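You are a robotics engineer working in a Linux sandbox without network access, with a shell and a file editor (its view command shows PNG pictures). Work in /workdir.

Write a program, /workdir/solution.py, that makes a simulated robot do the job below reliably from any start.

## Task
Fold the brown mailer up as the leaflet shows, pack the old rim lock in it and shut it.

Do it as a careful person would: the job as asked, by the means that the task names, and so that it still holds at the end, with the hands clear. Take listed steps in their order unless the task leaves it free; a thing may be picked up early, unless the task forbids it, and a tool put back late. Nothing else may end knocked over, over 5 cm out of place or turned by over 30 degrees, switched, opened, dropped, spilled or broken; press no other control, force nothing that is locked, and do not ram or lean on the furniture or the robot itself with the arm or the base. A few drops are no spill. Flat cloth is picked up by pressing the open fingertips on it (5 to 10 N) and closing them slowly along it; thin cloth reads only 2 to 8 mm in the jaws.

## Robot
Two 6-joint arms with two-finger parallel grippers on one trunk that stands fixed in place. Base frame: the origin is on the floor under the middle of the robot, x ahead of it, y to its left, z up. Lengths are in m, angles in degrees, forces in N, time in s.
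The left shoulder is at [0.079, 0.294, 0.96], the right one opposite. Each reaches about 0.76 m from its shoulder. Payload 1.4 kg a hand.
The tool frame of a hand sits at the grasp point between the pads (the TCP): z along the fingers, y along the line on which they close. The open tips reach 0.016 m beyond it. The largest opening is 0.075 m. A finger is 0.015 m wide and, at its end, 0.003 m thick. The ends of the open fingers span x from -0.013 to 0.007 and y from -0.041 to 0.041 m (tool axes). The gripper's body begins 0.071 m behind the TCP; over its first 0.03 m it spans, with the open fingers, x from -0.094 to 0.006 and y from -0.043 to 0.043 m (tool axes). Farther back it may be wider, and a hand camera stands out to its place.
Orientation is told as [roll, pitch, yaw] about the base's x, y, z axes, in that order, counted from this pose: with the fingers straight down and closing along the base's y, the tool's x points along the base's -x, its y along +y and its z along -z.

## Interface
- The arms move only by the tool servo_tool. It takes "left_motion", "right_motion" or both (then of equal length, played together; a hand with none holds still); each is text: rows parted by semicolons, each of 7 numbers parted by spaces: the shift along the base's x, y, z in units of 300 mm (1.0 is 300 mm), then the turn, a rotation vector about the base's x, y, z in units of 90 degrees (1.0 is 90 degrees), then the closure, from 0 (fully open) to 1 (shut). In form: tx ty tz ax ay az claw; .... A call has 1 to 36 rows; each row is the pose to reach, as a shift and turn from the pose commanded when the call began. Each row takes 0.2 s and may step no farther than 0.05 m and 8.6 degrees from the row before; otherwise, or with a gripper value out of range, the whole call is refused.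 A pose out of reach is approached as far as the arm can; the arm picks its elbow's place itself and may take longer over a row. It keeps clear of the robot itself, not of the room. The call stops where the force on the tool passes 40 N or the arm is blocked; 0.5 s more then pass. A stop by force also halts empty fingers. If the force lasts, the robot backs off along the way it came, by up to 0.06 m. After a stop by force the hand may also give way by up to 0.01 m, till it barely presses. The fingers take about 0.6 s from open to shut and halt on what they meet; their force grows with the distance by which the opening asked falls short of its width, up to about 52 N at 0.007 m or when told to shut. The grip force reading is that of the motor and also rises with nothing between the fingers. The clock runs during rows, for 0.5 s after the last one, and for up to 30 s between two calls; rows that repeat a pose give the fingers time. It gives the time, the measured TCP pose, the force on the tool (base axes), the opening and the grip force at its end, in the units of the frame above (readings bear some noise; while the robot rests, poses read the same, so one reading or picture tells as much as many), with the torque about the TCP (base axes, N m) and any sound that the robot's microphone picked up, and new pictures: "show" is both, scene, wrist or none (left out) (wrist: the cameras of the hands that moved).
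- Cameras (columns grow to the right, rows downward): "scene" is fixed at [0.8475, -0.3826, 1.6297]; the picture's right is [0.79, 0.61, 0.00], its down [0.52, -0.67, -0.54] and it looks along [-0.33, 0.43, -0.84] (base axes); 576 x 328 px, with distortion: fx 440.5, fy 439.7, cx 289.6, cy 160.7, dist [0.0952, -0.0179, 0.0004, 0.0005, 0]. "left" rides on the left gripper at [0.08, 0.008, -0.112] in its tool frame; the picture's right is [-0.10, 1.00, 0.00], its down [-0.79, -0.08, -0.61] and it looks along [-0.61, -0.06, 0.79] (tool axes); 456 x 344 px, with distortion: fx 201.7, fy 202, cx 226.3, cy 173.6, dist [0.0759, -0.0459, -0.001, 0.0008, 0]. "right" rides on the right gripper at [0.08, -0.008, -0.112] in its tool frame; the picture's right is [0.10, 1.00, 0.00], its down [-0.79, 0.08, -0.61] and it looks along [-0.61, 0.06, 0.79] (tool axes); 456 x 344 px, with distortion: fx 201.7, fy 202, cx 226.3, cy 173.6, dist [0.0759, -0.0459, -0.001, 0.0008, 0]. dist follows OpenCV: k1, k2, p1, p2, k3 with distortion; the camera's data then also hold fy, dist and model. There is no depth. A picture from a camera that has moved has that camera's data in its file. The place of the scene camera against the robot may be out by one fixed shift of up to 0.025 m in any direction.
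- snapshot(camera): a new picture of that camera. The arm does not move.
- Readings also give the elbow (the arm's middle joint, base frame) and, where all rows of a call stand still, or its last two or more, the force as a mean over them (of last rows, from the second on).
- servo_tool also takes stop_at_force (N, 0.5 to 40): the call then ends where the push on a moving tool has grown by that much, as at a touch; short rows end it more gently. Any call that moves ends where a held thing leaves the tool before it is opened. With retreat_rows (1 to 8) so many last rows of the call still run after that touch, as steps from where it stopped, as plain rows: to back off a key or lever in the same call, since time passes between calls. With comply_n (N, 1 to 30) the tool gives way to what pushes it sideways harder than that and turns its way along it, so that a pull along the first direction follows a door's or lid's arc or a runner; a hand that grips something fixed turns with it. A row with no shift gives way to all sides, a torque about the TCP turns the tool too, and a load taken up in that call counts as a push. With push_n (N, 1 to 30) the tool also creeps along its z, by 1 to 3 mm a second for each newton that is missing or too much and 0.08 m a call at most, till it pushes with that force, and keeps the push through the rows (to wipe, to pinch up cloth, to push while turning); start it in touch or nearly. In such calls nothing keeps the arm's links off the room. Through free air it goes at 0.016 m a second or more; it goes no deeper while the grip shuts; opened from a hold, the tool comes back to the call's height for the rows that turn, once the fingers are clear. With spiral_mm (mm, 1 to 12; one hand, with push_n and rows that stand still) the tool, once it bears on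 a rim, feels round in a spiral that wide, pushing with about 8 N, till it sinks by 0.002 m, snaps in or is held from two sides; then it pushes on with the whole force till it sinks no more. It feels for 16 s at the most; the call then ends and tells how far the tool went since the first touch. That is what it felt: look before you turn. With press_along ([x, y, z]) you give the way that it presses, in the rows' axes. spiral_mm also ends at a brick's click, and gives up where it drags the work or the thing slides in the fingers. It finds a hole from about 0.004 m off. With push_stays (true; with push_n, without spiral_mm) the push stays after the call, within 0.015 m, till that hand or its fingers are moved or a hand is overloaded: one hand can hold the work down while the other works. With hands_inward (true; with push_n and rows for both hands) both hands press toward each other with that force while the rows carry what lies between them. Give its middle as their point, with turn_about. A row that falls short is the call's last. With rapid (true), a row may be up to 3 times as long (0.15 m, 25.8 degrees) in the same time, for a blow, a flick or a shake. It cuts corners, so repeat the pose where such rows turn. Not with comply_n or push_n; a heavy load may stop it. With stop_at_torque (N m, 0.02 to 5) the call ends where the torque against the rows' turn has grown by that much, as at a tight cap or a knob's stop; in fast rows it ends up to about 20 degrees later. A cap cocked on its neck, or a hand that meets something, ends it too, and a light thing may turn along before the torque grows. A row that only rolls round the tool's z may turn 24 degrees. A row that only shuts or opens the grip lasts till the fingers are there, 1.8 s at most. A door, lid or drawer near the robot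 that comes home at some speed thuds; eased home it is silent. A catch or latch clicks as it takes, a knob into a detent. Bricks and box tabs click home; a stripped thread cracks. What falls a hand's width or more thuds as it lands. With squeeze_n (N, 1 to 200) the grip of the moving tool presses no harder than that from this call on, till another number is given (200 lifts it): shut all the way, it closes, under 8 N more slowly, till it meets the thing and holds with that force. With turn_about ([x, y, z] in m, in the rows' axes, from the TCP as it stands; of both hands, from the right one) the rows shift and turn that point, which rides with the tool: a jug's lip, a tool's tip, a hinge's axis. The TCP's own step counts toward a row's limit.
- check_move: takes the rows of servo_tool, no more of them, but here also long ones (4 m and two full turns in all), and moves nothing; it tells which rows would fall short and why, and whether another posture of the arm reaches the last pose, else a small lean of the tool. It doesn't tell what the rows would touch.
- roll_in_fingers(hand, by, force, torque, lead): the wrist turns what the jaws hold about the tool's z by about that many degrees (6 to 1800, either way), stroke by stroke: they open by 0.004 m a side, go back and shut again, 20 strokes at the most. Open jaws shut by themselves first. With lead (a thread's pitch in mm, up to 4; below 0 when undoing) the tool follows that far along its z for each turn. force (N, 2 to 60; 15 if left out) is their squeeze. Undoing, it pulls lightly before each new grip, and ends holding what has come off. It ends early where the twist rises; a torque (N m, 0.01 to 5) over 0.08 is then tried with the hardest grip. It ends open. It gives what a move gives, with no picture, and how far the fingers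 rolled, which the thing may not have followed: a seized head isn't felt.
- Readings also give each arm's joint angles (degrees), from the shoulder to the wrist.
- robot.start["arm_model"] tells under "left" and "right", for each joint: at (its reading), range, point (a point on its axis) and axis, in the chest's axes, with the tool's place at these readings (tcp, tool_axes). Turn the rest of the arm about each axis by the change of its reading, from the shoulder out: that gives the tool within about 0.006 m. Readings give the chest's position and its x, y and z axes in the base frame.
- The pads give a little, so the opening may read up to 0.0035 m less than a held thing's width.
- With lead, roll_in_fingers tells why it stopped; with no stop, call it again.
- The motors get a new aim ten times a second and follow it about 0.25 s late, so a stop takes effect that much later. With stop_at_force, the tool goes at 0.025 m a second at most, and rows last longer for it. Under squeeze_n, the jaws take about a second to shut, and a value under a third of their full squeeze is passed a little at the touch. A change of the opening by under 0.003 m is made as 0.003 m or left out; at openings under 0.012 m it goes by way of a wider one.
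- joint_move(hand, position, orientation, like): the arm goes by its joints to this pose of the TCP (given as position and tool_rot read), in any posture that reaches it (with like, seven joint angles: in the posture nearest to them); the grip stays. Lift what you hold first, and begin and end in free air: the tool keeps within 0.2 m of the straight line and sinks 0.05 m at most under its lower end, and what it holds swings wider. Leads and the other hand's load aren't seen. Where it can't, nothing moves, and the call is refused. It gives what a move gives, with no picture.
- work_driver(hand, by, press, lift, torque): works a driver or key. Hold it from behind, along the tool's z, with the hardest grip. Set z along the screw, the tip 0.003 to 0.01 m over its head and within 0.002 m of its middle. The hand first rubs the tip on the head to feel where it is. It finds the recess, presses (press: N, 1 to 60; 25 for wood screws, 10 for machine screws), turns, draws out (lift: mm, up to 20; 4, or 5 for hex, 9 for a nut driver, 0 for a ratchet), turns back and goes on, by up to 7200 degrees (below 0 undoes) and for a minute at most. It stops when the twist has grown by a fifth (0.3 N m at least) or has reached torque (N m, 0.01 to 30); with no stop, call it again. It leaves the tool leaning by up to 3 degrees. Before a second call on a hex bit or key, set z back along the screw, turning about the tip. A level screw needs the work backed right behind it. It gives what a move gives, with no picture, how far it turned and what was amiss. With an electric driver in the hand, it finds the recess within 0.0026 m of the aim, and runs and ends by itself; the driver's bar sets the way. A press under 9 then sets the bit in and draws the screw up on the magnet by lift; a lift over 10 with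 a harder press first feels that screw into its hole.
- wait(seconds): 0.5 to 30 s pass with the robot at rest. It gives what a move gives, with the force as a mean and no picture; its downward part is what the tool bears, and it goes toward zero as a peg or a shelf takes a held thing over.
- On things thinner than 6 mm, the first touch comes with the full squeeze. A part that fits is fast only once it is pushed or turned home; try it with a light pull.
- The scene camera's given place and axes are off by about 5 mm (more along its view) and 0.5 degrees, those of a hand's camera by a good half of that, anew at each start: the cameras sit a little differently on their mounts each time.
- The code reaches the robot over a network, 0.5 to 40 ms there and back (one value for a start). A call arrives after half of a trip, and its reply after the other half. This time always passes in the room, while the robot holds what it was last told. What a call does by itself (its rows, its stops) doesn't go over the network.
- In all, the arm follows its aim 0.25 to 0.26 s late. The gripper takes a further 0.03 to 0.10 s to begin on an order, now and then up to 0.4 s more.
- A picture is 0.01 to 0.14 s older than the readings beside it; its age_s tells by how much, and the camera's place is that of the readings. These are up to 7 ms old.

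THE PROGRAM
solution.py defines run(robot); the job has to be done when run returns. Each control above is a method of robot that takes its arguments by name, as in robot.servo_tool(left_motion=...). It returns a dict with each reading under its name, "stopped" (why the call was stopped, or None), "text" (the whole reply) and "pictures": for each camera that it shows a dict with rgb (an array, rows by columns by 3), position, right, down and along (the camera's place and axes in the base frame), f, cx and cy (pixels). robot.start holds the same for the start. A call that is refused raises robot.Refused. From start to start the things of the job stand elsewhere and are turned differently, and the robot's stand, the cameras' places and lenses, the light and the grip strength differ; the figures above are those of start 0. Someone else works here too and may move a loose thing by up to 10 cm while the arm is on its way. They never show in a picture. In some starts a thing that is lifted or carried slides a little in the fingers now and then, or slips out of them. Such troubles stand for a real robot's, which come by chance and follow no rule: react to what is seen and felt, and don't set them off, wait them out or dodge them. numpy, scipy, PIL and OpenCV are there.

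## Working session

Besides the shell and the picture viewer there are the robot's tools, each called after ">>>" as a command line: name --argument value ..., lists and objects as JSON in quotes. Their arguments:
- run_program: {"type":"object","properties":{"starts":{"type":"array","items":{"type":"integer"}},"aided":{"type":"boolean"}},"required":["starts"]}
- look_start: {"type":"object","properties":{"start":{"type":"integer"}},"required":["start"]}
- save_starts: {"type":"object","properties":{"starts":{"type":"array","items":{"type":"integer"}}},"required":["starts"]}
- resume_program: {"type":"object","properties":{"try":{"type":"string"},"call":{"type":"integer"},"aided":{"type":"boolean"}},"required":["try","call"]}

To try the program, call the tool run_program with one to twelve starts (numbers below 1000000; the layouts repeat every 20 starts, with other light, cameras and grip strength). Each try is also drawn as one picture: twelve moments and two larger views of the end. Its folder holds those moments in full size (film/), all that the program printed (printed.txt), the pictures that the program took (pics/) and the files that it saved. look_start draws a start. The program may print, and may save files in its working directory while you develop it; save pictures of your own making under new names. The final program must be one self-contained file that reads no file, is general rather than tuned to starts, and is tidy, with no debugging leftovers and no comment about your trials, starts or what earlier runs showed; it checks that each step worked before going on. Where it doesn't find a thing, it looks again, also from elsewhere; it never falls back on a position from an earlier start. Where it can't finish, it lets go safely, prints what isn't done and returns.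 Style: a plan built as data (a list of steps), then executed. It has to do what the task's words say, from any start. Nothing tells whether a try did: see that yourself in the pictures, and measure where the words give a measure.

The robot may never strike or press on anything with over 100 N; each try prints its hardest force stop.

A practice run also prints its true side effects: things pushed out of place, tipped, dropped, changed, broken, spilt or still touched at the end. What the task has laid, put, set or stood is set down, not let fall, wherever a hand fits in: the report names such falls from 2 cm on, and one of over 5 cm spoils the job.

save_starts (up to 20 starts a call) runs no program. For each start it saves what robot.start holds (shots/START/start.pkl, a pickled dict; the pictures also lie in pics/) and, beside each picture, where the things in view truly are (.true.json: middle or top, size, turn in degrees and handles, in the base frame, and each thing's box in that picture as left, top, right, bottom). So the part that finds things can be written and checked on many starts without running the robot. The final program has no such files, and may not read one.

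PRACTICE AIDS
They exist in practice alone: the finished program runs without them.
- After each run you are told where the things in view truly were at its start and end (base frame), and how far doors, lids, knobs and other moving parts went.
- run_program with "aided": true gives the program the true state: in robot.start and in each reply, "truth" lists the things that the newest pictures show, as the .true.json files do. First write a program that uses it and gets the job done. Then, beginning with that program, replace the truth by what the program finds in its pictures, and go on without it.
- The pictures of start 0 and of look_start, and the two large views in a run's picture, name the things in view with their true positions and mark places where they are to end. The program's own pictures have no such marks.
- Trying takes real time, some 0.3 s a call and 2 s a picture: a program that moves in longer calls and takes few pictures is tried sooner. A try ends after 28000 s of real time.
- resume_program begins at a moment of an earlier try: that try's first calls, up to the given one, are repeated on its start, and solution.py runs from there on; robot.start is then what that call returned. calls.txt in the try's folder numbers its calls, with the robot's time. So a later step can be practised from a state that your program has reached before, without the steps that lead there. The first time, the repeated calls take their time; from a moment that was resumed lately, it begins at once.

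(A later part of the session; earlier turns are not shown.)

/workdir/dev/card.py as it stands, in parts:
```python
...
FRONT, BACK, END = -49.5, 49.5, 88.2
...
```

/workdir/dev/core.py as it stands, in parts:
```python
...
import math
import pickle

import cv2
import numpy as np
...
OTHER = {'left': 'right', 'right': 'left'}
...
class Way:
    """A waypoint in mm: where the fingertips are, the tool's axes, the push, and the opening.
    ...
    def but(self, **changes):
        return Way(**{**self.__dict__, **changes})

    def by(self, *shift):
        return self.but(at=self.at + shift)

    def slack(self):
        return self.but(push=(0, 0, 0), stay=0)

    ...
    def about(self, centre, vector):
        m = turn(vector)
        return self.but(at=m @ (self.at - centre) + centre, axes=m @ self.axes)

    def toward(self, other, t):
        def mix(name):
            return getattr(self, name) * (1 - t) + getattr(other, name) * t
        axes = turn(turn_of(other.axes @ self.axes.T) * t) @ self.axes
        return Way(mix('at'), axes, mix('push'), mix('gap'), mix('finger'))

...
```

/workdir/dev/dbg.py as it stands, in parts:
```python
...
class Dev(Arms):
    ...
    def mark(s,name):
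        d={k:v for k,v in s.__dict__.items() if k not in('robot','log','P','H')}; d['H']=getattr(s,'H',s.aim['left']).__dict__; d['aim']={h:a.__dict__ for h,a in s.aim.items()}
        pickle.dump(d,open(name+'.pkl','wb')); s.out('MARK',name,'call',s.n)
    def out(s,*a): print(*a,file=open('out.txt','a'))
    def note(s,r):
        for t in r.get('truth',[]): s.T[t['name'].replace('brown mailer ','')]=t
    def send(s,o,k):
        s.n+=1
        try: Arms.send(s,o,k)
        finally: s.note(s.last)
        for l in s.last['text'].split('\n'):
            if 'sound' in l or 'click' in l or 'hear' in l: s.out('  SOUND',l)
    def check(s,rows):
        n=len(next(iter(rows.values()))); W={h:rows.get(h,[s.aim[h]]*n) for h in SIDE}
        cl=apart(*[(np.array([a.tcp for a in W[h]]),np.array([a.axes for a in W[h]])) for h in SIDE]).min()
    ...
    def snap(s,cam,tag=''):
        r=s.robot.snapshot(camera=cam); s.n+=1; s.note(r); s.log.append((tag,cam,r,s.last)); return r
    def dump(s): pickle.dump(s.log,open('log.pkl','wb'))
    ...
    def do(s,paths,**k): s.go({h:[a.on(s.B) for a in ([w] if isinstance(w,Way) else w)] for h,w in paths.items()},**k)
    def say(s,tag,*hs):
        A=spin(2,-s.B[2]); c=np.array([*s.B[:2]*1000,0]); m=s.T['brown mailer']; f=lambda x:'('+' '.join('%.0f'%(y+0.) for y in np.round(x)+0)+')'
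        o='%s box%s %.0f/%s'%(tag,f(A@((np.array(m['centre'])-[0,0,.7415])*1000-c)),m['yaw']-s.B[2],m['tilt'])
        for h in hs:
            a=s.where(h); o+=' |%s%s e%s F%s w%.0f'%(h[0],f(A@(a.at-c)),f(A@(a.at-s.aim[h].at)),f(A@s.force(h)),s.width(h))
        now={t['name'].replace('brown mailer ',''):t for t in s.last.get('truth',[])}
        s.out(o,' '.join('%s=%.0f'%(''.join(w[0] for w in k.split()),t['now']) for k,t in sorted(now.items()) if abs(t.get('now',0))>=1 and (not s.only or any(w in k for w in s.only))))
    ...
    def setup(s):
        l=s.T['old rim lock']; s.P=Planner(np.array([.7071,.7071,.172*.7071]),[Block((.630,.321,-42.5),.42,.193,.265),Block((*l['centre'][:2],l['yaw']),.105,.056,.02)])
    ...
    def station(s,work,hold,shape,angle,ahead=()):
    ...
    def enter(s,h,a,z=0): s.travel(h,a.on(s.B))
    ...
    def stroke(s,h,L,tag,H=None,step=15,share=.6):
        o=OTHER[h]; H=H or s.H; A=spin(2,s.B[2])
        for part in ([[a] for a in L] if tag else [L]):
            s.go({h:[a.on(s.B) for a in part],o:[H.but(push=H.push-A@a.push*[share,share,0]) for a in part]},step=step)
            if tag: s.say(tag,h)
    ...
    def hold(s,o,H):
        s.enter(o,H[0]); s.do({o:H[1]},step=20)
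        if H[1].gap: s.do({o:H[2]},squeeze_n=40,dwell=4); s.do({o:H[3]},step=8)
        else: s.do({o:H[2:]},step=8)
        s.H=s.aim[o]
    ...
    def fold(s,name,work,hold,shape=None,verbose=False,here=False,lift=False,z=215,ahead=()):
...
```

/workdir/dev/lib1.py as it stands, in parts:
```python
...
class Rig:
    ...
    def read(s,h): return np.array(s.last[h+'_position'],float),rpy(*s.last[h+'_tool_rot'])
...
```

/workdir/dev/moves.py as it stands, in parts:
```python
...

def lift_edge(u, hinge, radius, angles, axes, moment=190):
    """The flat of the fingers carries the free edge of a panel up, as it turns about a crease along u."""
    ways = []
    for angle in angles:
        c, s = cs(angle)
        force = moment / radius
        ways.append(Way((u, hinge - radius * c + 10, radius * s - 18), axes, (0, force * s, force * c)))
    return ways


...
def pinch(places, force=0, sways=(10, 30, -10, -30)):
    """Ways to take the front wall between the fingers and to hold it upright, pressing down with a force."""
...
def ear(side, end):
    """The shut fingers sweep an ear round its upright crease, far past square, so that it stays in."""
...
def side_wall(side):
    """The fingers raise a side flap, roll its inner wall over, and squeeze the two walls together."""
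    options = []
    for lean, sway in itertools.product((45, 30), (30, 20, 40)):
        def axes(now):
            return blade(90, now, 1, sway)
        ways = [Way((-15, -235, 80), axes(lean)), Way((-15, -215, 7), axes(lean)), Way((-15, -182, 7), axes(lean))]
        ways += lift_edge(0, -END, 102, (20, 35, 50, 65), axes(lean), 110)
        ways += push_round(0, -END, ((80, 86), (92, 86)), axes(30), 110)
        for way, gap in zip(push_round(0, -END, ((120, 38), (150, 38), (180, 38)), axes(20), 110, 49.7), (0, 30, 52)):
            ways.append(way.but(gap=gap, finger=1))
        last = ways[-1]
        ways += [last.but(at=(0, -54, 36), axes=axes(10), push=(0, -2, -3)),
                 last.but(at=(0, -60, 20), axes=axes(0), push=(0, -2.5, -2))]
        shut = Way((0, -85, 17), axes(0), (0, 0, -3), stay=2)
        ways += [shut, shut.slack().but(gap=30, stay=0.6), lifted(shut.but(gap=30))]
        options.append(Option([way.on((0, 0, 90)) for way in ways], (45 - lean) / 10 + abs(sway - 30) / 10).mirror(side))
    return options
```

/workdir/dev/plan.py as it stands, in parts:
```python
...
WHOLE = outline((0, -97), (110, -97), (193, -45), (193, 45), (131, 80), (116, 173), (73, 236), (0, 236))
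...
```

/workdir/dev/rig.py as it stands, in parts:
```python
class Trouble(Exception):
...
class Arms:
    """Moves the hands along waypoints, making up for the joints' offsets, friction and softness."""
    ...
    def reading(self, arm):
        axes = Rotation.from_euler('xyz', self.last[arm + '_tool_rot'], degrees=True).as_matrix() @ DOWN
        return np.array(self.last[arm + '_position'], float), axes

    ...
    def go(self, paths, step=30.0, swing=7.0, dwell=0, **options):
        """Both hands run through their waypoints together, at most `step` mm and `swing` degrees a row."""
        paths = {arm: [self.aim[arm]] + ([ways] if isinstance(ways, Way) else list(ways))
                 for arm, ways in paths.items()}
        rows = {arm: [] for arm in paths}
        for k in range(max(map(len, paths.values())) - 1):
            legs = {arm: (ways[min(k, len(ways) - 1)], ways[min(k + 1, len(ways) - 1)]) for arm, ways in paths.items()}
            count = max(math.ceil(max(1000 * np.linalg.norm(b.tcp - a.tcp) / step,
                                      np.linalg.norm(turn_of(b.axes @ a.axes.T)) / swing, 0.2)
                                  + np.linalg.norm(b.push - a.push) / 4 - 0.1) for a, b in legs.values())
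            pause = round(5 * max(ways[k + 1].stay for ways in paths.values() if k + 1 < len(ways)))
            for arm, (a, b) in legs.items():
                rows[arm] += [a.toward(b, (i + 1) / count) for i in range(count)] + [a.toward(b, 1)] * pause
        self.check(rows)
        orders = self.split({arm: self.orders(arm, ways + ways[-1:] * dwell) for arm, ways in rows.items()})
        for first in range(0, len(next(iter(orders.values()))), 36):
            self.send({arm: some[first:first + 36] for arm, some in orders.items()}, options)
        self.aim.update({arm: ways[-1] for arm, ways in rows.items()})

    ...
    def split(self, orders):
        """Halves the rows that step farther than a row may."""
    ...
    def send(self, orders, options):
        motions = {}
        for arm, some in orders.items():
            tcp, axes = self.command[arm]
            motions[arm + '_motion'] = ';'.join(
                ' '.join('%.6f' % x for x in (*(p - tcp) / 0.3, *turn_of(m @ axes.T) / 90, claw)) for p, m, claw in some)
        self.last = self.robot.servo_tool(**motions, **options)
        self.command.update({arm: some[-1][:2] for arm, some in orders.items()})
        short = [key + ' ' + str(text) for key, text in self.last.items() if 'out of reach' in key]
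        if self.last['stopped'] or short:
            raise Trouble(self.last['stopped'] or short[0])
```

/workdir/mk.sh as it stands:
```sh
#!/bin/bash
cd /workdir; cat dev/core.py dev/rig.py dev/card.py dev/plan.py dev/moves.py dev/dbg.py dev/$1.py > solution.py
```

View /workdir/start0/pics/000_scene.png

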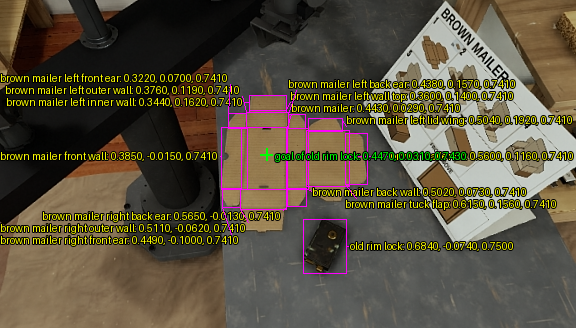

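```bash
cd /workdir; cat mock.py show.py film.py util.py; cat runs/043_start3/out.txt; cat runs/042_start3/out.txt | tail -40; ls runs/043_start3 runs/043_start3/pics
```

```text
import sys,os,pickle,json,numpy as np,importlib.util
from scipy.spatial.transform import Rotation as Rot
from util import truth,start
R0=np.diag([-1.,1.,-1.])
class Mock:
    class Refused(Exception): pass
    def __init__(s,i,st=None):
        s.start=st or start(i); s.start.setdefault('truth',list(truth(i).values())); s.cur=dict(s.start)
    def servo_tool(s,**k):
        r=dict(s.cur); r['stopped']=None; r['text']=''
        for h in('left','right'):
            if h+'_motion' in k:
                A=np.array([[float(x) for x in row.split()] for row in k[h+'_motion'].split(';')]); assert len(A)<=36
                D=np.vstack([np.zeros(7),A]); assert np.linalg.norm(np.diff(D[:,:3],axis=0),axis=1).max()*.3<=.05
                Q=Rot.from_rotvec(D[:,3:6]*np.pi/2); assert np.degrees((Q[1:]*Q[:-1].inv()).magnitude()).max()<=8.6
                r[h+'_position']=np.array(r[h+'_position'])+A[-1,:3]*.3; r[h+'_tool_rot']=(Q[-1]*Rot.from_euler('xyz',r[h+'_tool_rot'],degrees=True)).as_euler('xyz',degrees=True); r[h+'_width']=max(.075*(1-A[-1,6]),.0); n=len(A)
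        r['time']+=n*.2+.5; s.cur=r; return r
    def snapshot(s,camera): return s.cur
    def wait(s,seconds): return s.cur
os.makedirs('/tmp/mock',exist_ok=True)
sp=importlib.util.spec_from_file_location('sol','/workdir/solution.py'); m=importlib.util.module_from_spec(sp); sp.loader.exec_module(m)
rob=Mock(int(sys.argv[1]))
if len(sys.argv)>2: rob=Mock(int(sys.argv[1]),pickle.load(open(sys.argv[2],'rb'))['last'])
os.chdir('/tmp/mock'); open('out.txt','w'); m.run(rob)
print(''.join(l for l in open('out.txt') if any(w in l for w in('REACH','CLOSE','holder','plan'))) or 'dry run ok', 't=%.0f'%rob.cur['time'])
import sys,glob
from util import *
d=sorted(glob.glob('runs/*'))[-1] if len(sys.argv)<2 or sys.argv[1]=='-' else glob.glob('runs/%s*'%sys.argv[1])[0]
print(d); print(open(d+'/out.txt').read())
L=[x for x in pickle.load(open(d+'/log.pkl','rb')) if x[0]!='move']
ims=[]
for t,c,r,l in L:
    im=r['pictures'][c]['rgb']; im=np.clip((im/255.)**0.8*255,0,255).astype(np.uint8)
    if c=='scene': im=im[:,60:516].copy()
    cv2.putText(im,'%s %.0f'%(t,l['time']),(3,14),0,0.5,(0,255,255),1); ims.append(im)
if ims: save('v/a.png',grid(ims[-16:],4 if len(ims)>6 else 3))
import sys,glob,cv2
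from util import *
d=sorted(glob.glob('runs/*'))[-1] if sys.argv[1]=='-' else glob.glob('runs/%s*'%sys.argv[1])[0]
F=sorted(glob.glob(d+'/film/*'))[int(sys.argv[2]):int(sys.argv[3])]; ims=[]
for f in F:
    im=np.clip((cv2.imread(f)[30:330,100:450,::-1]/255.)**.75*255,0,255).astype(np.uint8).copy(); cv2.putText(im,f.split('_')[-1][:-4],(3,14),0,.5,(0,255,255)); ims.append(im)
save('v/a.png',grid(ims,4))
import numpy as np, cv2, pickle, json
def project(cam,P):
    P=np.asarray(P,float); d=P-np.asarray(cam['position'])
    x=d@np.asarray(cam['right']); y=d@np.asarray(cam['down']); z=d@np.asarray(cam['along'])
    zz=np.where(z>1e-4,z,np.nan); x=x/zz;y=y/zz
    k1,k2,p1,p2,k3=cam['dist']; r2=x*x+y*y; r2c=np.minimum(r2,2.2)
    g=1+k1*r2c+k2*r2c**2+k3*r2c**3
    xd=x*g+2*p1*x*y+p2*(r2+2*x*x); yd=y*g+p1*(r2+2*y*y)+2*p2*x*y
    return np.stack([cam['f']*xd+cam['cx'],cam['fy']*yd+cam['cy']],-1)
def top(cam,x0,x1,y0,y1,res,z=0.741):
    xs=np.arange(x1,x0,-res); ys=np.arange(y1,y0,-res)
    X,Y=np.meshgrid(xs,ys,indexing='ij'); uv=project(cam,np.stack([X,Y,np.full_like(X,z)],-1))
    uv=np.nan_to_num(uv,nan=-10).astype(np.float32)
    return cv2.remap(cam['rgb'],uv[...,0],uv[...,1],cv2.INTER_LINEAR)
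def truth(i):
    T={}
    for c in ['scene','left','right']:
        for t in json.load(open(f'/workdir/shots/{i}/pics/000_{c}.true.json'))['things']: T[t['name']]=t
    return T
def start(i): return pickle.load(open(f'/workdir/shots/{i}/start.pkl','rb'))
def save(p,im): cv2.imwrite(p,np.ascontiguousarray(im[...,::-1]) if im.ndim==3 else im)
def grid(ims,n):
    h=max(i.shape[0] for i in ims); w=max(i.shape[1] for i in ims)
    M=np.zeros((h*((len(ims)+n-1)//n),w*n,3),np.uint8)
    for k,i in enumerate(ims):
        if i.ndim==2: i=np.dstack([i]*3)
        M[k//n*h:k//n*h+i.shape[0],k%n*w:k%n*w+i.shape[1]]=i
    return M
def boxtop(cam,c,yaw,u0=-0.22,u1=0.22,v0=-0.13,v1=0.26,res=0.0005,z=0.743):
    a=np.radians(yaw); U,V=np.meshgrid(np.arange(u0,u1,res),np.arange(v1,v0,-res))
    P=np.stack([c[0]+U*np.cos(a)-V*np.sin(a),c[1]+U*np.sin(a)+V*np.cos(a),np.full_like(U,z)],-1)
    uv=np.nan_to_num(project(cam,P),nan=-10).astype(np.float32)
    return cv2.remap(cam['rgb'],uv[...,0],uv[...,1],cv2.INTER_CUBIC)
plan left [22. 25.  0.  1. 13.] [  0.447  -0.115 -87.   ]
over box(8 6 -1) -2/0 |l(-67 -1 17) e(-7 -1 -3) F(-2 0 -2) w52 bw=78 fw=89 liw=99 low=89 lwt=66
MARK over call 138
shut box(7 5 -1) -1/0 |l(-81 -2 17) e(1 -2 -3) F(0 0 -2) w8 bw=80 fw=89 liw=115 low=90 lwt=65
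down10 box(7 5 -1) -1/0 |l(-81 -3 15) e(1 -3 -5) F(0 0 -9) w8 bw=80 fw=89 liw=115 low=90 lwt=64
down18 box(7 5 -1) -1/0 |l(-82 -5 13) e(0 -5 -7) F(0 0 -17) w8 bw=80 fw=89 liw=115 low=90 lwt=64
down26 box(7 5 -1) -1/0 |l(-84 -8 10) e(-2 -8 -10) F(-1 0 -24) w8 bw=80 fw=89 liw=115 low=90 lwt=64
stopped in row 5 (left hand): the arm was blocked; the commanded pose is now the measured one time: 371.5
left_position: [0.4342, -0.0427, 0.7723]
left_tool_rot: [-1.7, -19.2, 4.6]
left_wrist_force: [0.5, 1.5, 3.3]
left_mean force: [-0.9, 0.45, 28.26]
left_ft_torque: [-0.23, 0.07, 0.04]
left_width: 0.0083
left_grip_force: 51.0
left_joint angles: [43.2, 56.8, 0.0, 67.7, 41.2, 102.9, 45.9]
lef
stop box(7 6 0) -1/0 |l(-80 -3 17) e(2 -3 -3) F(0 0 -33) w8 bw=80 fw=89 liw=115 low=90 lwt=64
plan carry right 10 [ 0.426 -0.022 18.   ]
carried box(0 2 5) 0/6 |r(37 -48 15) e(2 1 0) F(0 0 0) w2 bw=14 fw=83 rfe=1
plan left [23. 24.  0.  6.  0.] [ 0.425 -0.019 18.   ]
b held box(-1 -2 -1) 0/0 |l(34 14 27) e(4 -1 5) F(0 -6 -16) w0 |r(27 -16 -1) e(-3 2 -4) F(0 2 -18) w0 bw=147 fw=60 lbe=-29 l=-25 rbe=-29 rfe=1 tf=-1
b free box(-1 -2 -1) 0/0 fw=60 l=-11 tf=-1
MARK b call 55
plan None [-999. -999. -999. -999. -999.] [ 0.425 -0.021 18.   ]
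plan carry left 17 [  0.45   -0.121 -87.   ]
carried box(5 6 2) 0/2 |l(-56 -46 18) e(4 3 3) F(0 0 -2) w2 bw=82 fw=88 lbe=-14 l=-11 rbe=-14 rfe=1 tf=-1
plan right [25. 25.  1.  0.  8.] [  0.458  -0.125 -87.   ]
e0 held box(-2 3 -1) 0/0 |r(66 -26 15) e(2 0 -1) F(-2 -1 -1) w0 |l(-59 -47 14) e(1 3 -1) F(0 0 -6) w2 bw=81 fw=90 lbe=-14 rbe=-14 rfe=147
e0 free box(-2 4 -1) 0/0 bw=81 fw=64 l=-11 rbe=-14 rfe=86 tf=-1
MARK e0 call 77
plan right [5. 7. 1. 4. 8.] [  0.462  -0.123 -87.   ]
plan carry left 2 [  0.437  -0.123 -87.   ]
carried box(-4 8 -1) 1/0 |l(-60 -45 15) e(0 4 0) F(0 0 -1) w2 bw=80 fw=89 lbe=-14 l=-11 rbe=-14 rfe=86
plan right [14. 16.  1.  4.  0.] [  0.445  -0.118 -86.   ]
e1 held box(-8 -7 -1) 0/0 |r(77 49 20) e(13 23 4) F(-3 -2 0) w0 |l(-42 -58 12) e(-7 -8 -3) F(0 1 -6) w2 bw=94 fw=92 lbe=-14 l=-11 rbe=38 rfe=86
e1 free box(-4 -7 -1) 0/0 bw=84 fw=64 l=-11 rbe=18 rfe=86 tf=-1
MARK e1 call 99
plan left [21. 21.  0.  1.  4.] [  0.438  -0.114 -86.   ]
e2 held box(0 2 -1) 0/0 |l(-62 -29 17) e(2 -3 1) F(0 -1 1) w0 |r(34 -48 15) e(-1 1 0) F(0 0 -7) w2 bw=81 fw=90 lbe=-14 lfe=153 l=-11 rbe=18 rfe=86
e2 free box(0 4 -1) 0/0 bw=81 fw=65 l=-11 rbe=18 rfe=86 tf=-1
MARK e2 call 114
plan left [23. 25.  0.  4.  4.] [  0.442  -0.114 -86.   ]
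e3 held box(2 4 -1) -1/0 |l(-68 30 14) e(-4 4 -2) F(3 1 -1) w0 |r(35 -48 15) e(0 2 0) F(0 0 -6) w2 bw=78 fw=89 lbe=134 lfe=90 l=-11 rbe=18 rfe=86
e3 free box(1 5 -1) -1/0 bw=78 fw=65 l=-11 rbe=18 rfe=86 tf=-1
MARK e3 call 129
plan left [22. 25.  0.  1. 13.] [  0.447  -0.115 -87.   ]
lifted box(1 8 19) 0/23 |r(55 -34 53) e(0 2 2) F(0 0 -1) w2 bw=78 fw=88
lowered box(6 5 0) -1/0 |r(57 -47 13) e(2 2 -2) F(0 -1 -9) w2 |l(-182 -13 7) e(0 2 0) F(0 0 0) w0 bw=78 fw=89 liw=2 low=6 lwt=3
s1 held box(7 6 -1) -1/0 |l(-81 -1 19) e(4 -1 2) F(-1 0 -3) w8 |r(58 -48 13) e(3 2 -2) F(0 -1 -8) w2 bw=79 fw=89 liw=113 low=90 lwt=67
s1 free box(7 6 -1) -1/0 bw=80 fw=65
MARK s1 call 145
plan right [23. 25.  1.  0.  9.] [  0.453  -0.122 -88.   ]
lifted box(0 7 20) 0/24 |l(-54 -35 53) e(1 2 2) F(0 0 0) w2 bw=79 fw=88 liw=62 low=39 lwt=35
lowered box(-4 5 0) 1/0 |l(-56 -48 13) e(-1 1 -2) F(0 0 -9) w2 |r(181 -16 6) e(-1 -1 -1) F(0 0 0) w0 bw=78 fw=90 liw=62 low=39 lwt=35 riw=5 row=6 rwt=6
s2 held box(-5 7 -1) 2/0 |r(85 -11 11) e(0 -11 -6) F(0 1 -2) w2 |l(-56 -48 13) e(-1 2 -2) F(0 -1 -8) w2 bw=67 fw=90 liw=61 low=39 lwt=35 riw=-1 rwt=27
s2 free box(-7 8 -1) 0/0 bw=68 fw=65 riw=-1 rwt=27
MARK s2 call 161
runs/043_start3:
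calls.txt
film
film.png
log.pkl
out.txt
over.pkl
pics
printed.txt
solution.py

runs/043_start3/pics:
166_scene.json
166_scene.png
```

```bash
cd /workdir; cat > dev/e18.py <<'E'
def run(robot):
    g=Dev(robot,'/workdir/runs/038_start3/f1.pkl'); g.setup(); g.A={'front':70,'back':14}
    E=lambda side,end:(ear(side,end),pinch((-35*side,-60*side),6))
    S=lambda side:(side_wall(side),pinch((-35*side,-55*side),10))
    try:
        g.fold('e',*E(1,FRONT),WHOLE,ahead=[S(1)]); g.only=('wall',)
        h,L,H=g.station(*S(1),WHOLE,0); o=OTHER[h]; g.hold(o,H); g.do({o:H[3].slack().about((0,BACK,0),(-22,0,0))})
        g.enter(h,L[0]); g.do({h:L[1:3]},step=20); g.do({o:[H[3].slack().about((0,BACK,0),(-5,0,0)),H[3]]},step=8)
        g.stroke(h,L[3:-6],None,share=0); g.mark('up'); g.stroke(h,L[-6:-3],'over',share=0); g.mark('over'); a=L[-4]; b=L[-3].but(stay=0)
        for t in (.4,.7,.85,1): g.do({h:a.toward(b,t)},dwell=3); g.say('shut%.1f'%t,h)
        g.snap(h); g.do({h:b.but(gap=30)},dwell=3,squeeze_n=200); g.say('open',h)
    except Trouble as e: g.out(e,g.last['text'][:100])
    finally: g.dump()
E
./mk.sh e18; time python mock.py 3 runs/038_start3/f1.pkl
```

```text
plan right [17. 18.  1.  3.  0.] [  0.351  -0.072 -42.   ]
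plan right [-24. -21.   1.   2.   1.] [  0.351  -0.072 -42.   ]
plan carry left 5 [ 3.76e-01 -4.70e-02 -7.20e+01]
plan right [23. 25.  1.  0.  9.] [ 3.76e-01 -4.70e-02 -7.20e+01]
 t=156
real	0m2.091s
user	0m2.158s
sys	0m0.084s
```

>>> resume_program --try "038_start3" --call 34 --aided true

```text
start 3: the program ran to its end; ended at 160 s after 40 calls; force stops 0; side effects: lock mailer front is still touched; picture: runs/044_start3/film.png
truly, at the start (base frame, m): brown mailer middle [0.392, -0.008, 0.741], turned -16.0 degrees; old rim lock middle [0.588, -0.172, 0.75], turned 35.0 degrees; brown mailer inside top [0.393, -0.004, 0.743], turned -16.0 degrees; brown mailer front wall middle [0.373, -0.078, 0.741], turned to 0.0 degrees (shut 90.0, open 0.0); brown mailer left back ear middle [0.31, 0.09, 0.741], turned to 0.0 degrees (shut 90.0, open 0.0); brown mailer left inner wall middle [0.232, 0.037, 0.741], turned to 0.0 degrees (shut 90.0, open 0.0); brown mailer left wall top middle [0.258, 0.03, 0.741], turned to -0.0 degrees (shut 90.0, open 0.0); brown mailer left outer wall middle [0.284, 0.023, 0.741], turned to -0.0 degrees (shut 90.0, open 0.0); brown mailer left front ear middle [0.271, -0.048, 0.741], turned to -0.0 degrees (shut 90.0, open 0.0); brown mailer right front ear middle [0.475, -0.106, 0.741], turned to -0.0 degrees (shut 90.0, open 0.0); brown mailer left lid wing middle [0.341, 0.159, 0.741], turned to 0.0 degrees (shut 90.0, open 0.0); brown mailer back wall middle [0.412, 0.063, 0.741], turned to -0.0 degrees (shut 90.0, open 0.0); brown mailer lid middle [0.432, 0.132, 0.741], turned to -0.0 degrees (shut 90.0, open 0.0); brown mailer right outer wall middle [0.501, -0.038, 0.741], turned to -0.0 degrees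 (shut 90.0, open 0.0); brown mailer right wall top middle [0.527, -0.045, 0.741], turned to 0.0 degrees (shut 90.0, open 0.0); brown mailer tuck flap middle [0.45, 0.198, 0.741], turned to -0.0 degrees (shut 90.0, open 0.0)
truly, at the end (base frame, m): brown mailer middle [0.381, -0.049, 0.741], turned -71.0 degrees; old rim lock middle [0.588, -0.172, 0.75], turned 35.0 degrees; brown mailer inside top [0.385, -0.048, 0.743], turned -71.0 degrees; brown mailer right front ear middle [0.383, -0.144, 0.764], turned to 77.1 degrees (shut 90.0, open 0.0); brown mailer right outer wall middle [0.417, -0.156, 0.742], turned to 0.7 degrees (shut 90.0, open 0.0); brown mailer left front ear middle [0.301, 0.035, 0.764], turned to 0.0 degrees (shut 90.0, open 0.0); brown mailer right wall top middle [0.426, -0.182, 0.742], turned to 1.2 degrees (shut 90.0, open 0.0); brown mailer front wall middle [0.334, -0.065, 0.765], turned to 90.1 degrees (shut 90.0, open 0.0); brown mailer left outer wall middle [0.345, 0.057, 0.742], turned to 1.0 degrees (shut 90.0, open 0.0); brown mailer right inner wall middle [0.434, -0.207, 0.744], turned to 1.3 degrees (shut 90.0, open 0.0); brown mailer right back ear middle [0.483, -0.127, 0.747], turned to 0.0 degrees (shut 90.0, open 0.0); brown mailer left wall top middle [0.337, 0.083, 0.742], turned to -0.0 degrees (shut 90.0, open 0.0); brown mailer left inner wall middle [0.328, 0.108, 0.743], turned to -0.0 degrees (shut 90.0, open 0.0); brown mailer left back ear middle [0.415, 0.074, 0.748], turned to 0.9 degrees (shut 90.0, open 0.0); brown mailer back wall middle [0.45, -0.026, 0.748], turned to 14.8 degrees (shut 90.0, open 0.0); brown mailer right lid wing middle [0.547, -0.093, 0.767], turned to 0.0 degrees (shut 90.0, open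 0.0)
truly, parts that move: brown mailer front wall turns from 90 (shut) to 0 (open) degrees: 0 at the start, 0 to 90.4 on the way, 90.1 at the end; brown mailer left back ear turns from 90 (shut) to 0 (open) degrees: 0 at the start, 0 to 0.9 on the way, 0.9 at the end; brown mailer left inner wall turns from 90 (shut) to 0 (open) degrees: 0 at the start, 0 to 0 on the way, -0 at the end; brown mailer left wall top turns from 90 (shut) to 0 (open) degrees: -0 at the start, -0 to -0 on the way, -0 at the end; brown mailer left outer wall turns from 90 (shut) to 0 (open) degrees: -0 at the start, -0 to 1.1 on the way, 1 at the end; brown mailer left front ear turns from 90 (shut) to 0 (open) degrees: -0 at the start, -0 to -0 on the way, 0 at the end; brown mailer right front ear turns from 90 (shut) to 0 (open) degrees: -0 at the start, -0 to 132.7 on the way, 77.1 at the end; brown mailer left lid wing turns from 90 (shut) to 0 (open) degrees: 0 at the start, 0 to 0.9 on the way, 0.9 at the end
```

```bash
cd /workdir; python show.py
```

```text
runs/044_start3
plan right [17. 18.  1.  3.  0.] [  0.351  -0.072 -42.   ]
e held box(-7 8 1) 0/1 |r(68 -24 14) e(4 1 -2) F(-2 -1 0) w0 |l(-42 -42 8) e(-7 7 -7) F(0 -1 -3) w2 bw=14 fw=88 rfe=133 row=1
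e free box(-5 10 12) 0/14 fw=64 rfe=77
MARK e call 49
plan right [-22. -19.   1.   2.   1.] [  0.354  -0.061 -42.   ]
plan carry left 4 [ 3.79e-01 -6.10e-02 -7.20e+01]
carried box(-1 3 5) 0/6 |l(-34 -48 17) e(1 1 2) F(0 0 0) w2 bw=14 fw=83
plan right [23. 25.  1.  0.  9.] [ 3.83e-01 -5.90e-02 -7.20e+01]
MARK up call 65
over box(-14 2 -1) 1/0 |r(53 -13 41) e(3 -13 -12) F(0 0 -1) w52 bw=16 fw=90 low=1 riw=1 rwt=1
over box(-14 2 -1) 1/0 |r(68 -15 21) e(14 -15 -15) F(0 0 0) w52 bw=16 fw=90 low=1 riw=1 rwt=1
over box(-14 2 -1) 1/0 |r(76 -10 11) e(16 -10 -9) F(0 0 0) w52 bw=16 fw=90 low=1 riw=1 rwt=1
MARK over call 68
shut0.4 box(-14 2 -1) 1/0 |r(81 -11 10) e(11 -11 -9) F(0 0 0) w31 bw=16 fw=90 low=1 riw=1 rwt=1
shut0.7 box(-14 2 -1) 1/0 |r(82 -10 10) e(5 -10 -8) F(0 0 0) w16 bw=15 fw=90 low=1 riw=1 rwt=1
shut0.8 box(-12 1 0) 1/0 |r(82 -9 10) e(1 -9 -7) F(0 0 0) w8 bw=15 fw=90 low=1 riw=1 rwt=1
shut1.0 box(-10 1 -1) 1/0 |r(78 -9 10) e(-7 -9 -7) F(1 0 -1) w2 bw=15 fw=90 low=1 riw=1 rwt=1
open box(-10 1 -1) 1/0 |r(84 -11 8) e(-1 -11 -9) F(1 -1 2) w30 bw=15 fw=90 low=1 riw=1 rwt=1
```

```bash
cd /workdir; ls runs/044_start3/film; sed -n '55,70p' runs/044_start3/calls.txt | cut -c1-120; python film.py - 6 12
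```

```text
00_79s.png
01_79s.png
02_85s.png
03_99s.png
04_107s.png
05_114s.png
06_114s.png
07_121s.png
08_130s.png
09_146s.png
10_155s.png
11_160s.png
55 126.9 s servo_tool
56 130.2 s servo_tool
57 133.2 s servo_tool
58 134.6 s servo_tool
59 136.5 s servo_tool
60 137.7 s servo_tool
61 139.4 s servo_tool
62 142.4 s servo_tool
63 144.2 s servo_tool
64 146.3 s servo_tool
65 150.3 s servo_tool
66 151.2 s servo_tool
67 152.2 s servo_tool
68 153.3 s servo_tool
69 154.7 s servo_tool
70 156.1 s servo_tool
```

View /workdir/v/a.png

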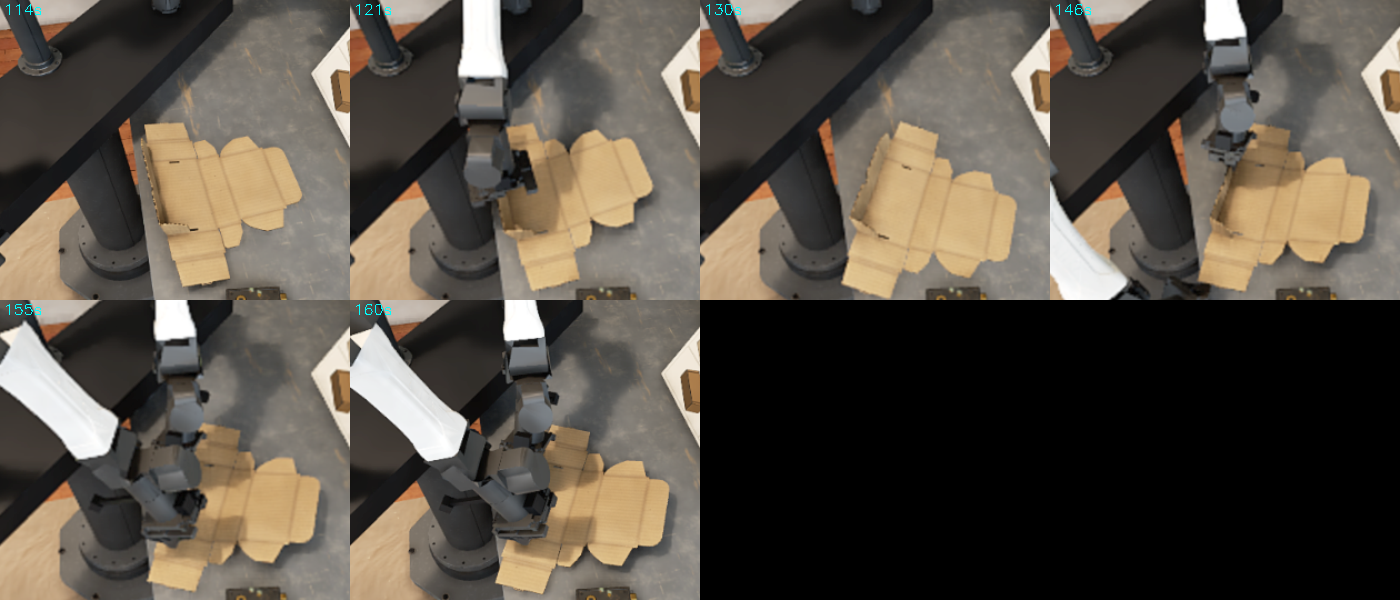

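```bash
cd /workdir; python - <<'E'
s=open('dev/moves.py').read()
s=s.replace("""def lift_edge(u, hinge, radius, angles, axes, moment=190):""","""def lift_edge(u, hinge, radius, angles, axes, moment=190, depth=10):""")
s=s.replace("hinge - radius * c + 10, radius * s - 18)","hinge - radius * c + depth, radius * s - 5 - 1.3 * depth)")
s=s.replace("""Way((-15, -215, 7), axes(lean)), Way((-15, -182, 7), axes(lean))]
        ways += lift_edge(0, -END, 102, (20, 35, 50, 65), axes(lean), 110)""","""Way((-15, -215, 7), axes(lean)), Way((-15, -163, 7), axes(lean))]
        ways += lift_edge(0, -END, 102, (35, 50, 65), axes(lean), 110, 18)""")
open('dev/moves.py','w').write(s)
E
cat > dev/e18.py <<'E'
def run(robot):
    g=Dev(robot,'/workdir/runs/044_start3/e.pkl'); g.setup(); g.A={'front':70,'back':14}
    S=lambda side:(side_wall(side),pinch((-35*side,-55*side),10))
    try:
        g.only=('wall',)
        h,L,H=g.station(*S(1),WHOLE,0); o=OTHER[h]; g.hold(o,H); g.say('hold',o); g.do({o:H[3].slack().about((0,BACK,0),(-10,0,0)).about((-88,0,0),(0,-12,0))}); g.say('lift',o)
        g.enter(h,L[0]); g.do({h:L[1:3]},step=20); g.say('in',h); g.do({o:[H[3].slack().about((0,BACK,0),(-5,0,0)),H[3]]},step=8); g.say('low',h,o)
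        g.stroke(h,L[3:-6],None,share=0); g.say('up',h); g.mark('up'); g.stroke(h,L[-6:-3],'over',share=0); g.mark('over'); a=L[-4]; b=L[-3].but(stay=0)
        for t in (.4,.7,.85,1): g.do({h:a.toward(b,t)},dwell=3); g.say('shut%.1f'%t,h)
        g.snap(h); g.do({h:b.but(gap=30)},dwell=3,squeeze_n=200); g.say('open',h)
    except Trouble as e: g.out(e,g.last['text'][:100])
    finally: g.dump()
E
./mk.sh e18; time python mock.py 3 runs/044_start3/e.pkl
```

```text
plan right [-22. -19.   1.   2.   1.] [  0.354  -0.061 -42.   ]
plan carry left 4 [ 3.79e-01 -6.10e-02 -7.20e+01]
plan right [23. 25.  1.  0.  9.] [ 3.79e-01 -6.10e-02 -7.20e+01]
 t=156
real	0m2.014s
user	0m2.069s
sys	0m0.090s
```

>>> resume_program --try "044_start3" --call 49 --aided true

```text
start 3: the program ran to its end; ended at 155 s after 21 calls; force stops 0; side effects: lock mailer front is still touched; lock mailer right side is still touched; lock mailer right inner is still touched; picture: runs/045_start3/film.png
truly, at the start (base frame, m): brown mailer middle [0.392, -0.008, 0.741], turned -16.0 degrees; old rim lock middle [0.588, -0.172, 0.75], turned 35.0 degrees; brown mailer inside top [0.393, -0.004, 0.743], turned -16.0 degrees; brown mailer front wall middle [0.373, -0.078, 0.741], turned to 0.0 degrees (shut 90.0, open 0.0); brown mailer left back ear middle [0.31, 0.09, 0.741], turned to 0.0 degrees (shut 90.0, open 0.0); brown mailer left inner wall middle [0.232, 0.037, 0.741], turned to 0.0 degrees (shut 90.0, open 0.0); brown mailer left wall top middle [0.258, 0.03, 0.741], turned to -0.0 degrees (shut 90.0, open 0.0); brown mailer left outer wall middle [0.284, 0.023, 0.741], turned to -0.0 degrees (shut 90.0, open 0.0); brown mailer left front ear middle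 [0.271, -0.048, 0.741], turned to -0.0 degrees (shut 90.0, open 0.0); brown mailer right front ear middle [0.475, -0.106, 0.741], turned to -0.0 degrees (shut 90.0, open 0.0); brown mailer left lid wing middle [0.341, 0.159, 0.741], turned to 0.0 degrees (shut 90.0, open 0.0); brown mailer back wall middle [0.412, 0.063, 0.741], turned to -0.0 degrees (shut 90.0, open 0.0); brown mailer lid middle [0.432, 0.132, 0.741], turned to -0.0 degrees (shut 90.0, open 0.0); brown mailer right outer wall middle [0.501, -0.038, 0.741], turned to -0.0 degrees (shut 90.0, open 0.0); brown mailer right wall top middle [0.527, -0.045, 0.741], turned to 0.0 degrees (shut 90.0, open 0.0); brown mailer tuck flap middle [0.45, 0.198, 0.741], turned to -0.0 degrees (shut 90.0, open 0.0)
truly, at the end (base frame, m): brown mailer middle [0.387, -0.05, 0.742], turned -71.0 degrees; old rim lock middle [0.588, -0.172, 0.75], turned 35.0 degrees; brown mailer inside top [0.39, -0.049, 0.743], turned -71.0 degrees; brown mailer right front ear middle [0.387, -0.14, 0.765], turned to 89.3 degrees (shut 90.0, open 0.0); brown mailer right inner wall middle [0.412, -0.124, 0.769], turned to 93.0 degrees (shut 90.0, open 0.0); brown mailer right outer wall middle [0.415, -0.134, 0.766], turned to 88.8 degrees (shut 90.0, open 0.0); brown mailer right wall top middle [0.414, -0.131, 0.791], turned to 76.5 degrees (shut 90.0, open 0.0); brown mailer left front ear middle [0.305, 0.034, 0.764], turned to 0.3 degrees (shut 90.0, open 0.0); brown mailer front wall middle [0.339, -0.066, 0.766], turned to 88.6 degrees (shut 90.0, open 0.0); brown mailer left outer wall middle [0.35, 0.056, 0.742], turned to 1.0 degrees (shut 90.0, open 0.0); brown mailer right back ear middle [0.489, -0.127, 0.747],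 turned to 0.0 degrees (shut 90.0, open 0.0); brown mailer left wall top middle [0.341, 0.082, 0.742], turned to 1.3 degrees (shut 90.0, open 0.0); brown mailer left inner wall middle [0.333, 0.107, 0.744], turned to 1.3 degrees (shut 90.0, open 0.0); brown mailer back wall middle [0.456, -0.027, 0.747], turned to 13.4 degrees (shut 90.0, open 0.0); brown mailer left back ear middle [0.42, 0.073, 0.747], turned to 1.3 degrees (shut 90.0, open 0.0); brown mailer right lid wing middle [0.553, -0.093, 0.764], turned to 0.0 degrees (shut 90.0, open 0.0)
truly, parts that move: brown mailer front wall turns from 90 (shut) to 0 (open) degrees: 0 at the start, 0 to 92.7 on the way, 88.6 at the end; brown mailer left back ear turns from 90 (shut) to 0 (open) degrees: 0 at the start, 0 to 1.4 on the way, 1.3 at the end; brown mailer left inner wall turns from 90 (shut) to 0 (open) degrees: 0 at the start, 0 to 3.6 on the way, 1.3 at the end; brown mailer left wall top turns from 90 (shut) to 0 (open) degrees: -0 at the start, -0 to 4.8 on the way, 1.3 at the end; brown mailer left outer wall turns from 90 (shut) to 0 (open) degrees: -0 at the start, -0 to 3 on the way, 1 at the end; brown mailer left front ear turns from 90 (shut) to 0 (open) degrees: -0 at the start, -0 to 0.3 on the way, 0.3 at the end; brown mailer right front ear turns from 90 (shut) to 0 (open) degrees: -0 at the start, -0 to 132.7 on the way, 89.3 at the end; brown mailer left lid wing turns from 90 (shut) to 0 (open) degrees: 0 at the start, 0 to 0 on the way, 0 at the end
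```

```bash
cd /workdir; python show.py
```

```text
runs/045_start3
plan right [-22. -19.   1.   2.   1.] [  0.354  -0.061 -42.   ]
plan carry left 4 [ 3.79e-01 -6.10e-02 -7.20e+01]
carried box(0 2 4) 0/5 |l(-35 -48 14) e(0 1 -1) F(0 0 2) w2 bw=14 fw=85
plan right [23. 25.  1.  0.  9.] [ 3.83e-01 -5.90e-02 -7.20e+01]
hold box(-3 -1 -1) -1/0 |l(-58 -52 7) e(-3 -2 -8) F(-1 0 -6) w2 bw=13 fw=90
lift box(-11 4 30) 1/13 |l(-65 -46 35) e(-3 -1 -3) F(-1 0 3) w2 bw=13 fw=92 liw=4 low=3 lwt=5 row=-2
in box(-11 4 31) 1/14 |r(163 -16 7) e(0 -1 0) F(0 0 -1) w0 bw=13 fw=93 liw=4 low=3 lwt=5 row=-2
low box(-11 5 -1) 1/0 |r(164 -16 5) e(1 -1 -2) F(0 0 0) w0 |l(-64 -50 7) e(-9 0 -8) F(0 -1 -8) w2 bw=13 fw=90 liw=1 low=1 lwt=1 riw=6 row=12 rwt=7
up box(-12 6 -1) 2/0 |r(54 -2 70) e(-4 -2 -2) F(-1 0 -2) w30 bw=13 fw=89 liw=1 low=1 lwt=1 riw=13 row=90 rwt=43
MARK up call 65
over box(-12 6 -1) 2/0 |r(50 -3 49) e(0 -3 -4) F(0 -1 -2) w52 bw=13 fw=89 liw=1 low=1 lwt=1 riw=11 row=87 rwt=86
over box(-12 6 -1) 2/0 |r(56 -3 35) e(2 -3 -1) F(2 0 -4) w52 bw=13 fw=89 liw=1 low=1 lwt=1 riw=48 row=86 rwt=84
over box(-12 6 -1) 2/0 |r(61 -1 19) e(1 -1 -1) F(2 0 -2) w52 bw=13 fw=89 liw=1 low=1 lwt=1 riw=60 row=89 rwt=99
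MARK over call 68
shut0.4 box(-9 5 -1) 1/0 |r(68 -2 17) e(-2 -2 -2) F(2 0 -1) w32 bw=13 fw=89 liw=1 low=1 lwt=1 riw=60 row=89 rwt=99
stopped in row 4 (right hand): the held thing left the tool; the commanded pose is now the measured one time: 155.3
left_position: [0.3147, -0.0161, 0.7641]
left_tool_rot: [-1.0, -29.9, -69.3]
left_wrist_
```

```bash
cd /workdir; python - <<'E'
s=open('dev/rig.py').read()
old=s[s.index("        for first in range(0, len(next"):s.index("        self.aim.update({arm: ways[-1]")]
new='''        while any(orders.values()):
            done = self.send({arm: some[:36] for arm, some in orders.items()}, options)
            orders = self.split({arm: some[done:] for arm, some in orders.items()})
'''
s=s.replace(old,new)
old=s[s.index("        self.command.update({arm: some[-1][:2]"):]
new='''        stop = self.last['stopped']
        self.command.update({arm: self.reading(arm) if stop else some[-1][:2] for arm, some in orders.items()})
        short = [key + ' ' + str(text) for key, text in self.last.items() if 'out of reach' in key]
        if short or stop and 'left the tool' not in stop:
            raise Trouble(stop or short[0])
        return max(int(re.search(r'row (\\d+)', stop)[1]) - 1, 1) if stop else 36
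'''
s=s.replace(old,new)
open('dev/rig.py','w').write(s)
s=open('dev/core.py').read().replace("import pickle\n","import pickle\nimport re\n"); open('dev/core.py','w').write(s)
s=open('dev/dbg.py').read()
s=s.replace("""        try: Arms.send(s,o,k)
        finally: s.note(s.last)
        for l in s.last['text'].split('\\n'):
            if 'sound' in l or 'click' in l or 'hear' in l: s.out('  SOUND',l)
""","""        try: return Arms.send(s,o,k)
        finally:
            s.note(s.last)
            for l in s.last['text'].split('\\n'):
                if 'sound' in l or 'click' in l or 'hear' in l or 'stopped' in l: s.out('  HEARD',l[:90])
""")
open('dev/dbg.py','w').write(s)
E
cat > dev/e19.py <<'E'
def run(robot):
    g=Dev(robot,'/workdir/runs/045_start3/over.pkl'); g.setup(); g.only=('wall',); h='right'; o='left'
    L=side_wall(1)[0].ways; a=L[-4].by(-12,0,0); b=L[-3].but(stay=0).by(-12,0,0)
    try:
        for t in (.4,.6,.7,.8,.87,.93,1): g.do({h:a.toward(b,t)},dwell=3); g.say('shut%.2f'%t,h,o)
        g.snap(h); g.do({h:b.but(gap=30)},dwell=3,squeeze_n=200); g.say('open',h)
        g.do({h:b.but(gap=60)},dwell=3,squeeze_n=200); g.say('open',h); g.snap(h)
    except Trouble as e: g.out(e,g.last['text'][:100])
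    finally: g.dump()
E
./mk.sh e19; python mock.py 3 runs/045_start3/over.pkl
```

```text
  CLOSE -11
  CLOSE -11
  CLOSE -11
  CLOSE -10
  CLOSE -8
  CLOSE -7
  CLOSE -6
  CLOSE -6
  CLOSE -6
 t=164
```

>>> resume_program --try "045_start3" --call 68 --aided true

```text
start 3: the program ran to its end; ended at 169 s after 14 calls; force stops 0; side effects: lock mailer front is still touched; lock mailer right inner is still touched; picture: runs/046_start3/film.png
truly, at the start (base frame, m): brown mailer middle [0.392, -0.008, 0.741], turned -16.0 degrees; old rim lock middle [0.588, -0.172, 0.75], turned 35.0 degrees; brown mailer inside top [0.393, -0.004, 0.743], turned -16.0 degrees; brown mailer front wall middle [0.373, -0.078, 0.741], turned to 0.0 degrees (shut 90.0, open 0.0); brown mailer left back ear middle [0.31, 0.09, 0.741], turned to 0.0 degrees (shut 90.0, open 0.0); brown mailer left inner wall middle [0.232, 0.037, 0.741], turned to 0.0 degrees (shut 90.0, open 0.0); brown mailer left wall top middle [0.258, 0.03, 0.741], turned to -0.0 degrees (shut 90.0, open 0.0); brown mailer left outer wall middle [0.284, 0.023, 0.741], turned to -0.0 degrees (shut 90.0, open 0.0); brown mailer left front ear middle [0.271, -0.048, 0.741], turned to -0.0 degrees (shut 90.0, open 0.0); brown mailer right front ear middle [0.475, -0.106, 0.741], turned to -0.0 degrees (shut 90.0, open 0.0); brown mailer left lid wing middle [0.341, 0.159, 0.741], turned to 0.0 degrees (shut 90.0, open 0.0); brown mailer back wall middle [0.412, 0.063, 0.741], turned to -0.0 degrees (shut 90.0, open 0.0); brown mailer lid middle [0.432, 0.132, 0.741], turned to -0.0 degrees (shut 90.0, open 0.0); brown mailer right outer wall middle [0.501, -0.038, 0.741], turned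 to -0.0 degrees (shut 90.0, open 0.0); brown mailer right wall top middle [0.527, -0.045, 0.741], turned to 0.0 degrees (shut 90.0, open 0.0); brown mailer tuck flap middle [0.45, 0.198, 0.741], turned to -0.0 degrees (shut 90.0, open 0.0)
truly, at the end (base frame, m): brown mailer middle [0.385, -0.044, 0.742], turned -70.0 degrees; old rim lock middle [0.588, -0.172, 0.75], turned 35.0 degrees; brown mailer inside top [0.389, -0.043, 0.743], turned -70.0 degrees; brown mailer right front ear middle [0.386, -0.134, 0.765], turned to 88.6 degrees (shut 90.0, open 0.0); brown mailer right outer wall middle [0.416, -0.131, 0.765], turned to 81.7 degrees (shut 90.0, open 0.0); brown mailer right inner wall middle [0.409, -0.111, 0.78], turned to 72.5 degrees (shut 90.0, open 0.0); brown mailer right wall top middle [0.416, -0.131, 0.791], turned to 59.3 degrees (shut 90.0, open 0.0); brown mailer left front ear middle [0.303, 0.039, 0.764], turned to 0.3 degrees (shut 90.0, open 0.0); brown mailer front wall middle [0.338, -0.061, 0.765], turned to 88.7 degrees (shut 90.0, open 0.0); brown mailer left outer wall middle [0.347, 0.062, 0.742], turned to 1.0 degrees (shut 90.0, open 0.0); brown mailer right back ear middle [0.488, -0.12, 0.747], turned to 0.0 degrees (shut 90.0, open 0.0); brown mailer left wall top middle [0.338, 0.088, 0.742], turned to 1.3 degrees (shut 90.0, open 0.0); brown mailer left inner wall middle [0.329, 0.113, 0.744], turned to 1.3 degrees (shut 90.0, open 0.0); brown mailer back wall middle [0.454, -0.02, 0.747], turned to 13.4 degrees (shut 90.0, open 0.0); brown mailer left back ear middle [0.417, 0.08, 0.747], turned to 1.3 degrees (shut 90.0, open 0.0); brown mailer right lid wing middle [0.552, -0.085, 0.764], turned to 0.0 degrees (shut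 90.0, open 0.0)
truly, parts that move: brown mailer front wall turns from 90 (shut) to 0 (open) degrees: 0 at the start, 0 to 92.7 on the way, 88.7 at the end; brown mailer left back ear turns from 90 (shut) to 0 (open) degrees: 0 at the start, 0 to 1.4 on the way, 1.3 at the end; brown mailer left inner wall turns from 90 (shut) to 0 (open) degrees: 0 at the start, 0 to 3.6 on the way, 1.3 at the end; brown mailer left wall top turns from 90 (shut) to 0 (open) degrees: -0 at the start, -0 to 4.8 on the way, 1.3 at the end; brown mailer left outer wall turns from 90 (shut) to 0 (open) degrees: -0 at the start, -0 to 3 on the way, 1 at the end; brown mailer left front ear turns from 90 (shut) to 0 (open) degrees: -0 at the start, -0 to 0.3 on the way, 0.3 at the end; brown mailer right front ear turns from 90 (shut) to 0 (open) degrees: -0 at the start, -0 to 90 on the way, 88.6 at the end; brown mailer left lid wing turns from 90 (shut) to 0 (open) degrees: 0 at the start, 0 to 0 on the way, 0 at the end
```

```bash
cd /workdir; python show.py | grep -v CLOSE
```

```text
runs/046_start3
shut0.40 box(2 -1 -1) -1/0 |r(67 -10 12) e(9 -10 -7) F(0 1 -2) w31 |l(-53 -53 7) e(-8 0 -8) F(-1 -1 -6) w2 bw=13 fw=89 liw=1 low=1 lwt=1 riw=53 row=90 rwt=99
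  HEARD stopped in row 4 (right hand): the held thing left the tool; the commanded pose is now the
shut0.60 box(2 -1 -1) -1/0 |r(76 -10 12) e(13 -10 -6) F(-1 1 -2) w19 |l(-52 -52 9) e(-7 2 -6) F(-1 -1 -6) w2 bw=14 fw=89 liw=1 low=1 lwt=1 riw=90 row=90 rwt=77
  HEARD stopped in row 2 (right hand): the held thing left the tool; the commanded pose is now the
shut0.70 box(0 0 -1) 0/0 |r(79 -9 11) e(13 -9 -7) F(-1 0 -1) w16 |l(-53 -51 8) e(-8 2 -7) F(-1 -1 -7) w2 bw=14 fw=89 liw=1 low=1 lwt=1 riw=100 row=90 rwt=71
  HEARD stopped in row 3 (right hand): the held thing left the tool; the commanded pose is now the
shut0.80 box(-1 0 -1) 0/0 |r(81 -8 10) e(13 -8 -7) F(-1 0 0) w13 |l(-55 -51 8) e(-10 3 -7) F(0 -1 -7) w2 bw=13 fw=89 liw=1 low=1 lwt=1 riw=106 row=90 rwt=70
shut0.87 box(-2 1 0) 0/0 |r(82 -8 10) e(12 -8 -7) F(-2 0 0) w9 |l(-55 -51 8) e(-10 3 -7) F(0 -1 -8) w2 bw=13 fw=89 liw=1 low=1 lwt=1 riw=111 row=90 rwt=69
shut0.93 box(-2 1 0) 0/0 |r(82 -8 10) e(11 -8 -7) F(-1 0 -1) w9 |l(-56 -51 8) e(-10 3 -7) F(0 -1 -7) w2 bw=13 fw=89 liw=1 low=1 lwt=1 riw=112 row=90 rwt=69
shut1.00 box(-2 1 0) 0/0 |r(82 -8 10) e(9 -8 -7) F(-1 0 -1) w9 |l(-56 -51 8) e(-10 3 -7) F(0 -1 -7) w2 bw=13 fw=89 liw=1 low=1 lwt=1 riw=112 row=90 rwt=68
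open box(-2 1 0) 0/0 |r(76 -10 9) e(3 -10 -8) F(0 0 0) w30 bw=13 fw=89 liw=1 low=1 lwt=1 riw=90 row=88 rwt=68
open box(-2 1 0) 0/0 |r(76 -11 8) e(3 -11 -9) F(0 -1 1) w60 bw=13 fw=89 liw=1 low=1 lwt=1 riw=72 row=82 rwt=59
```

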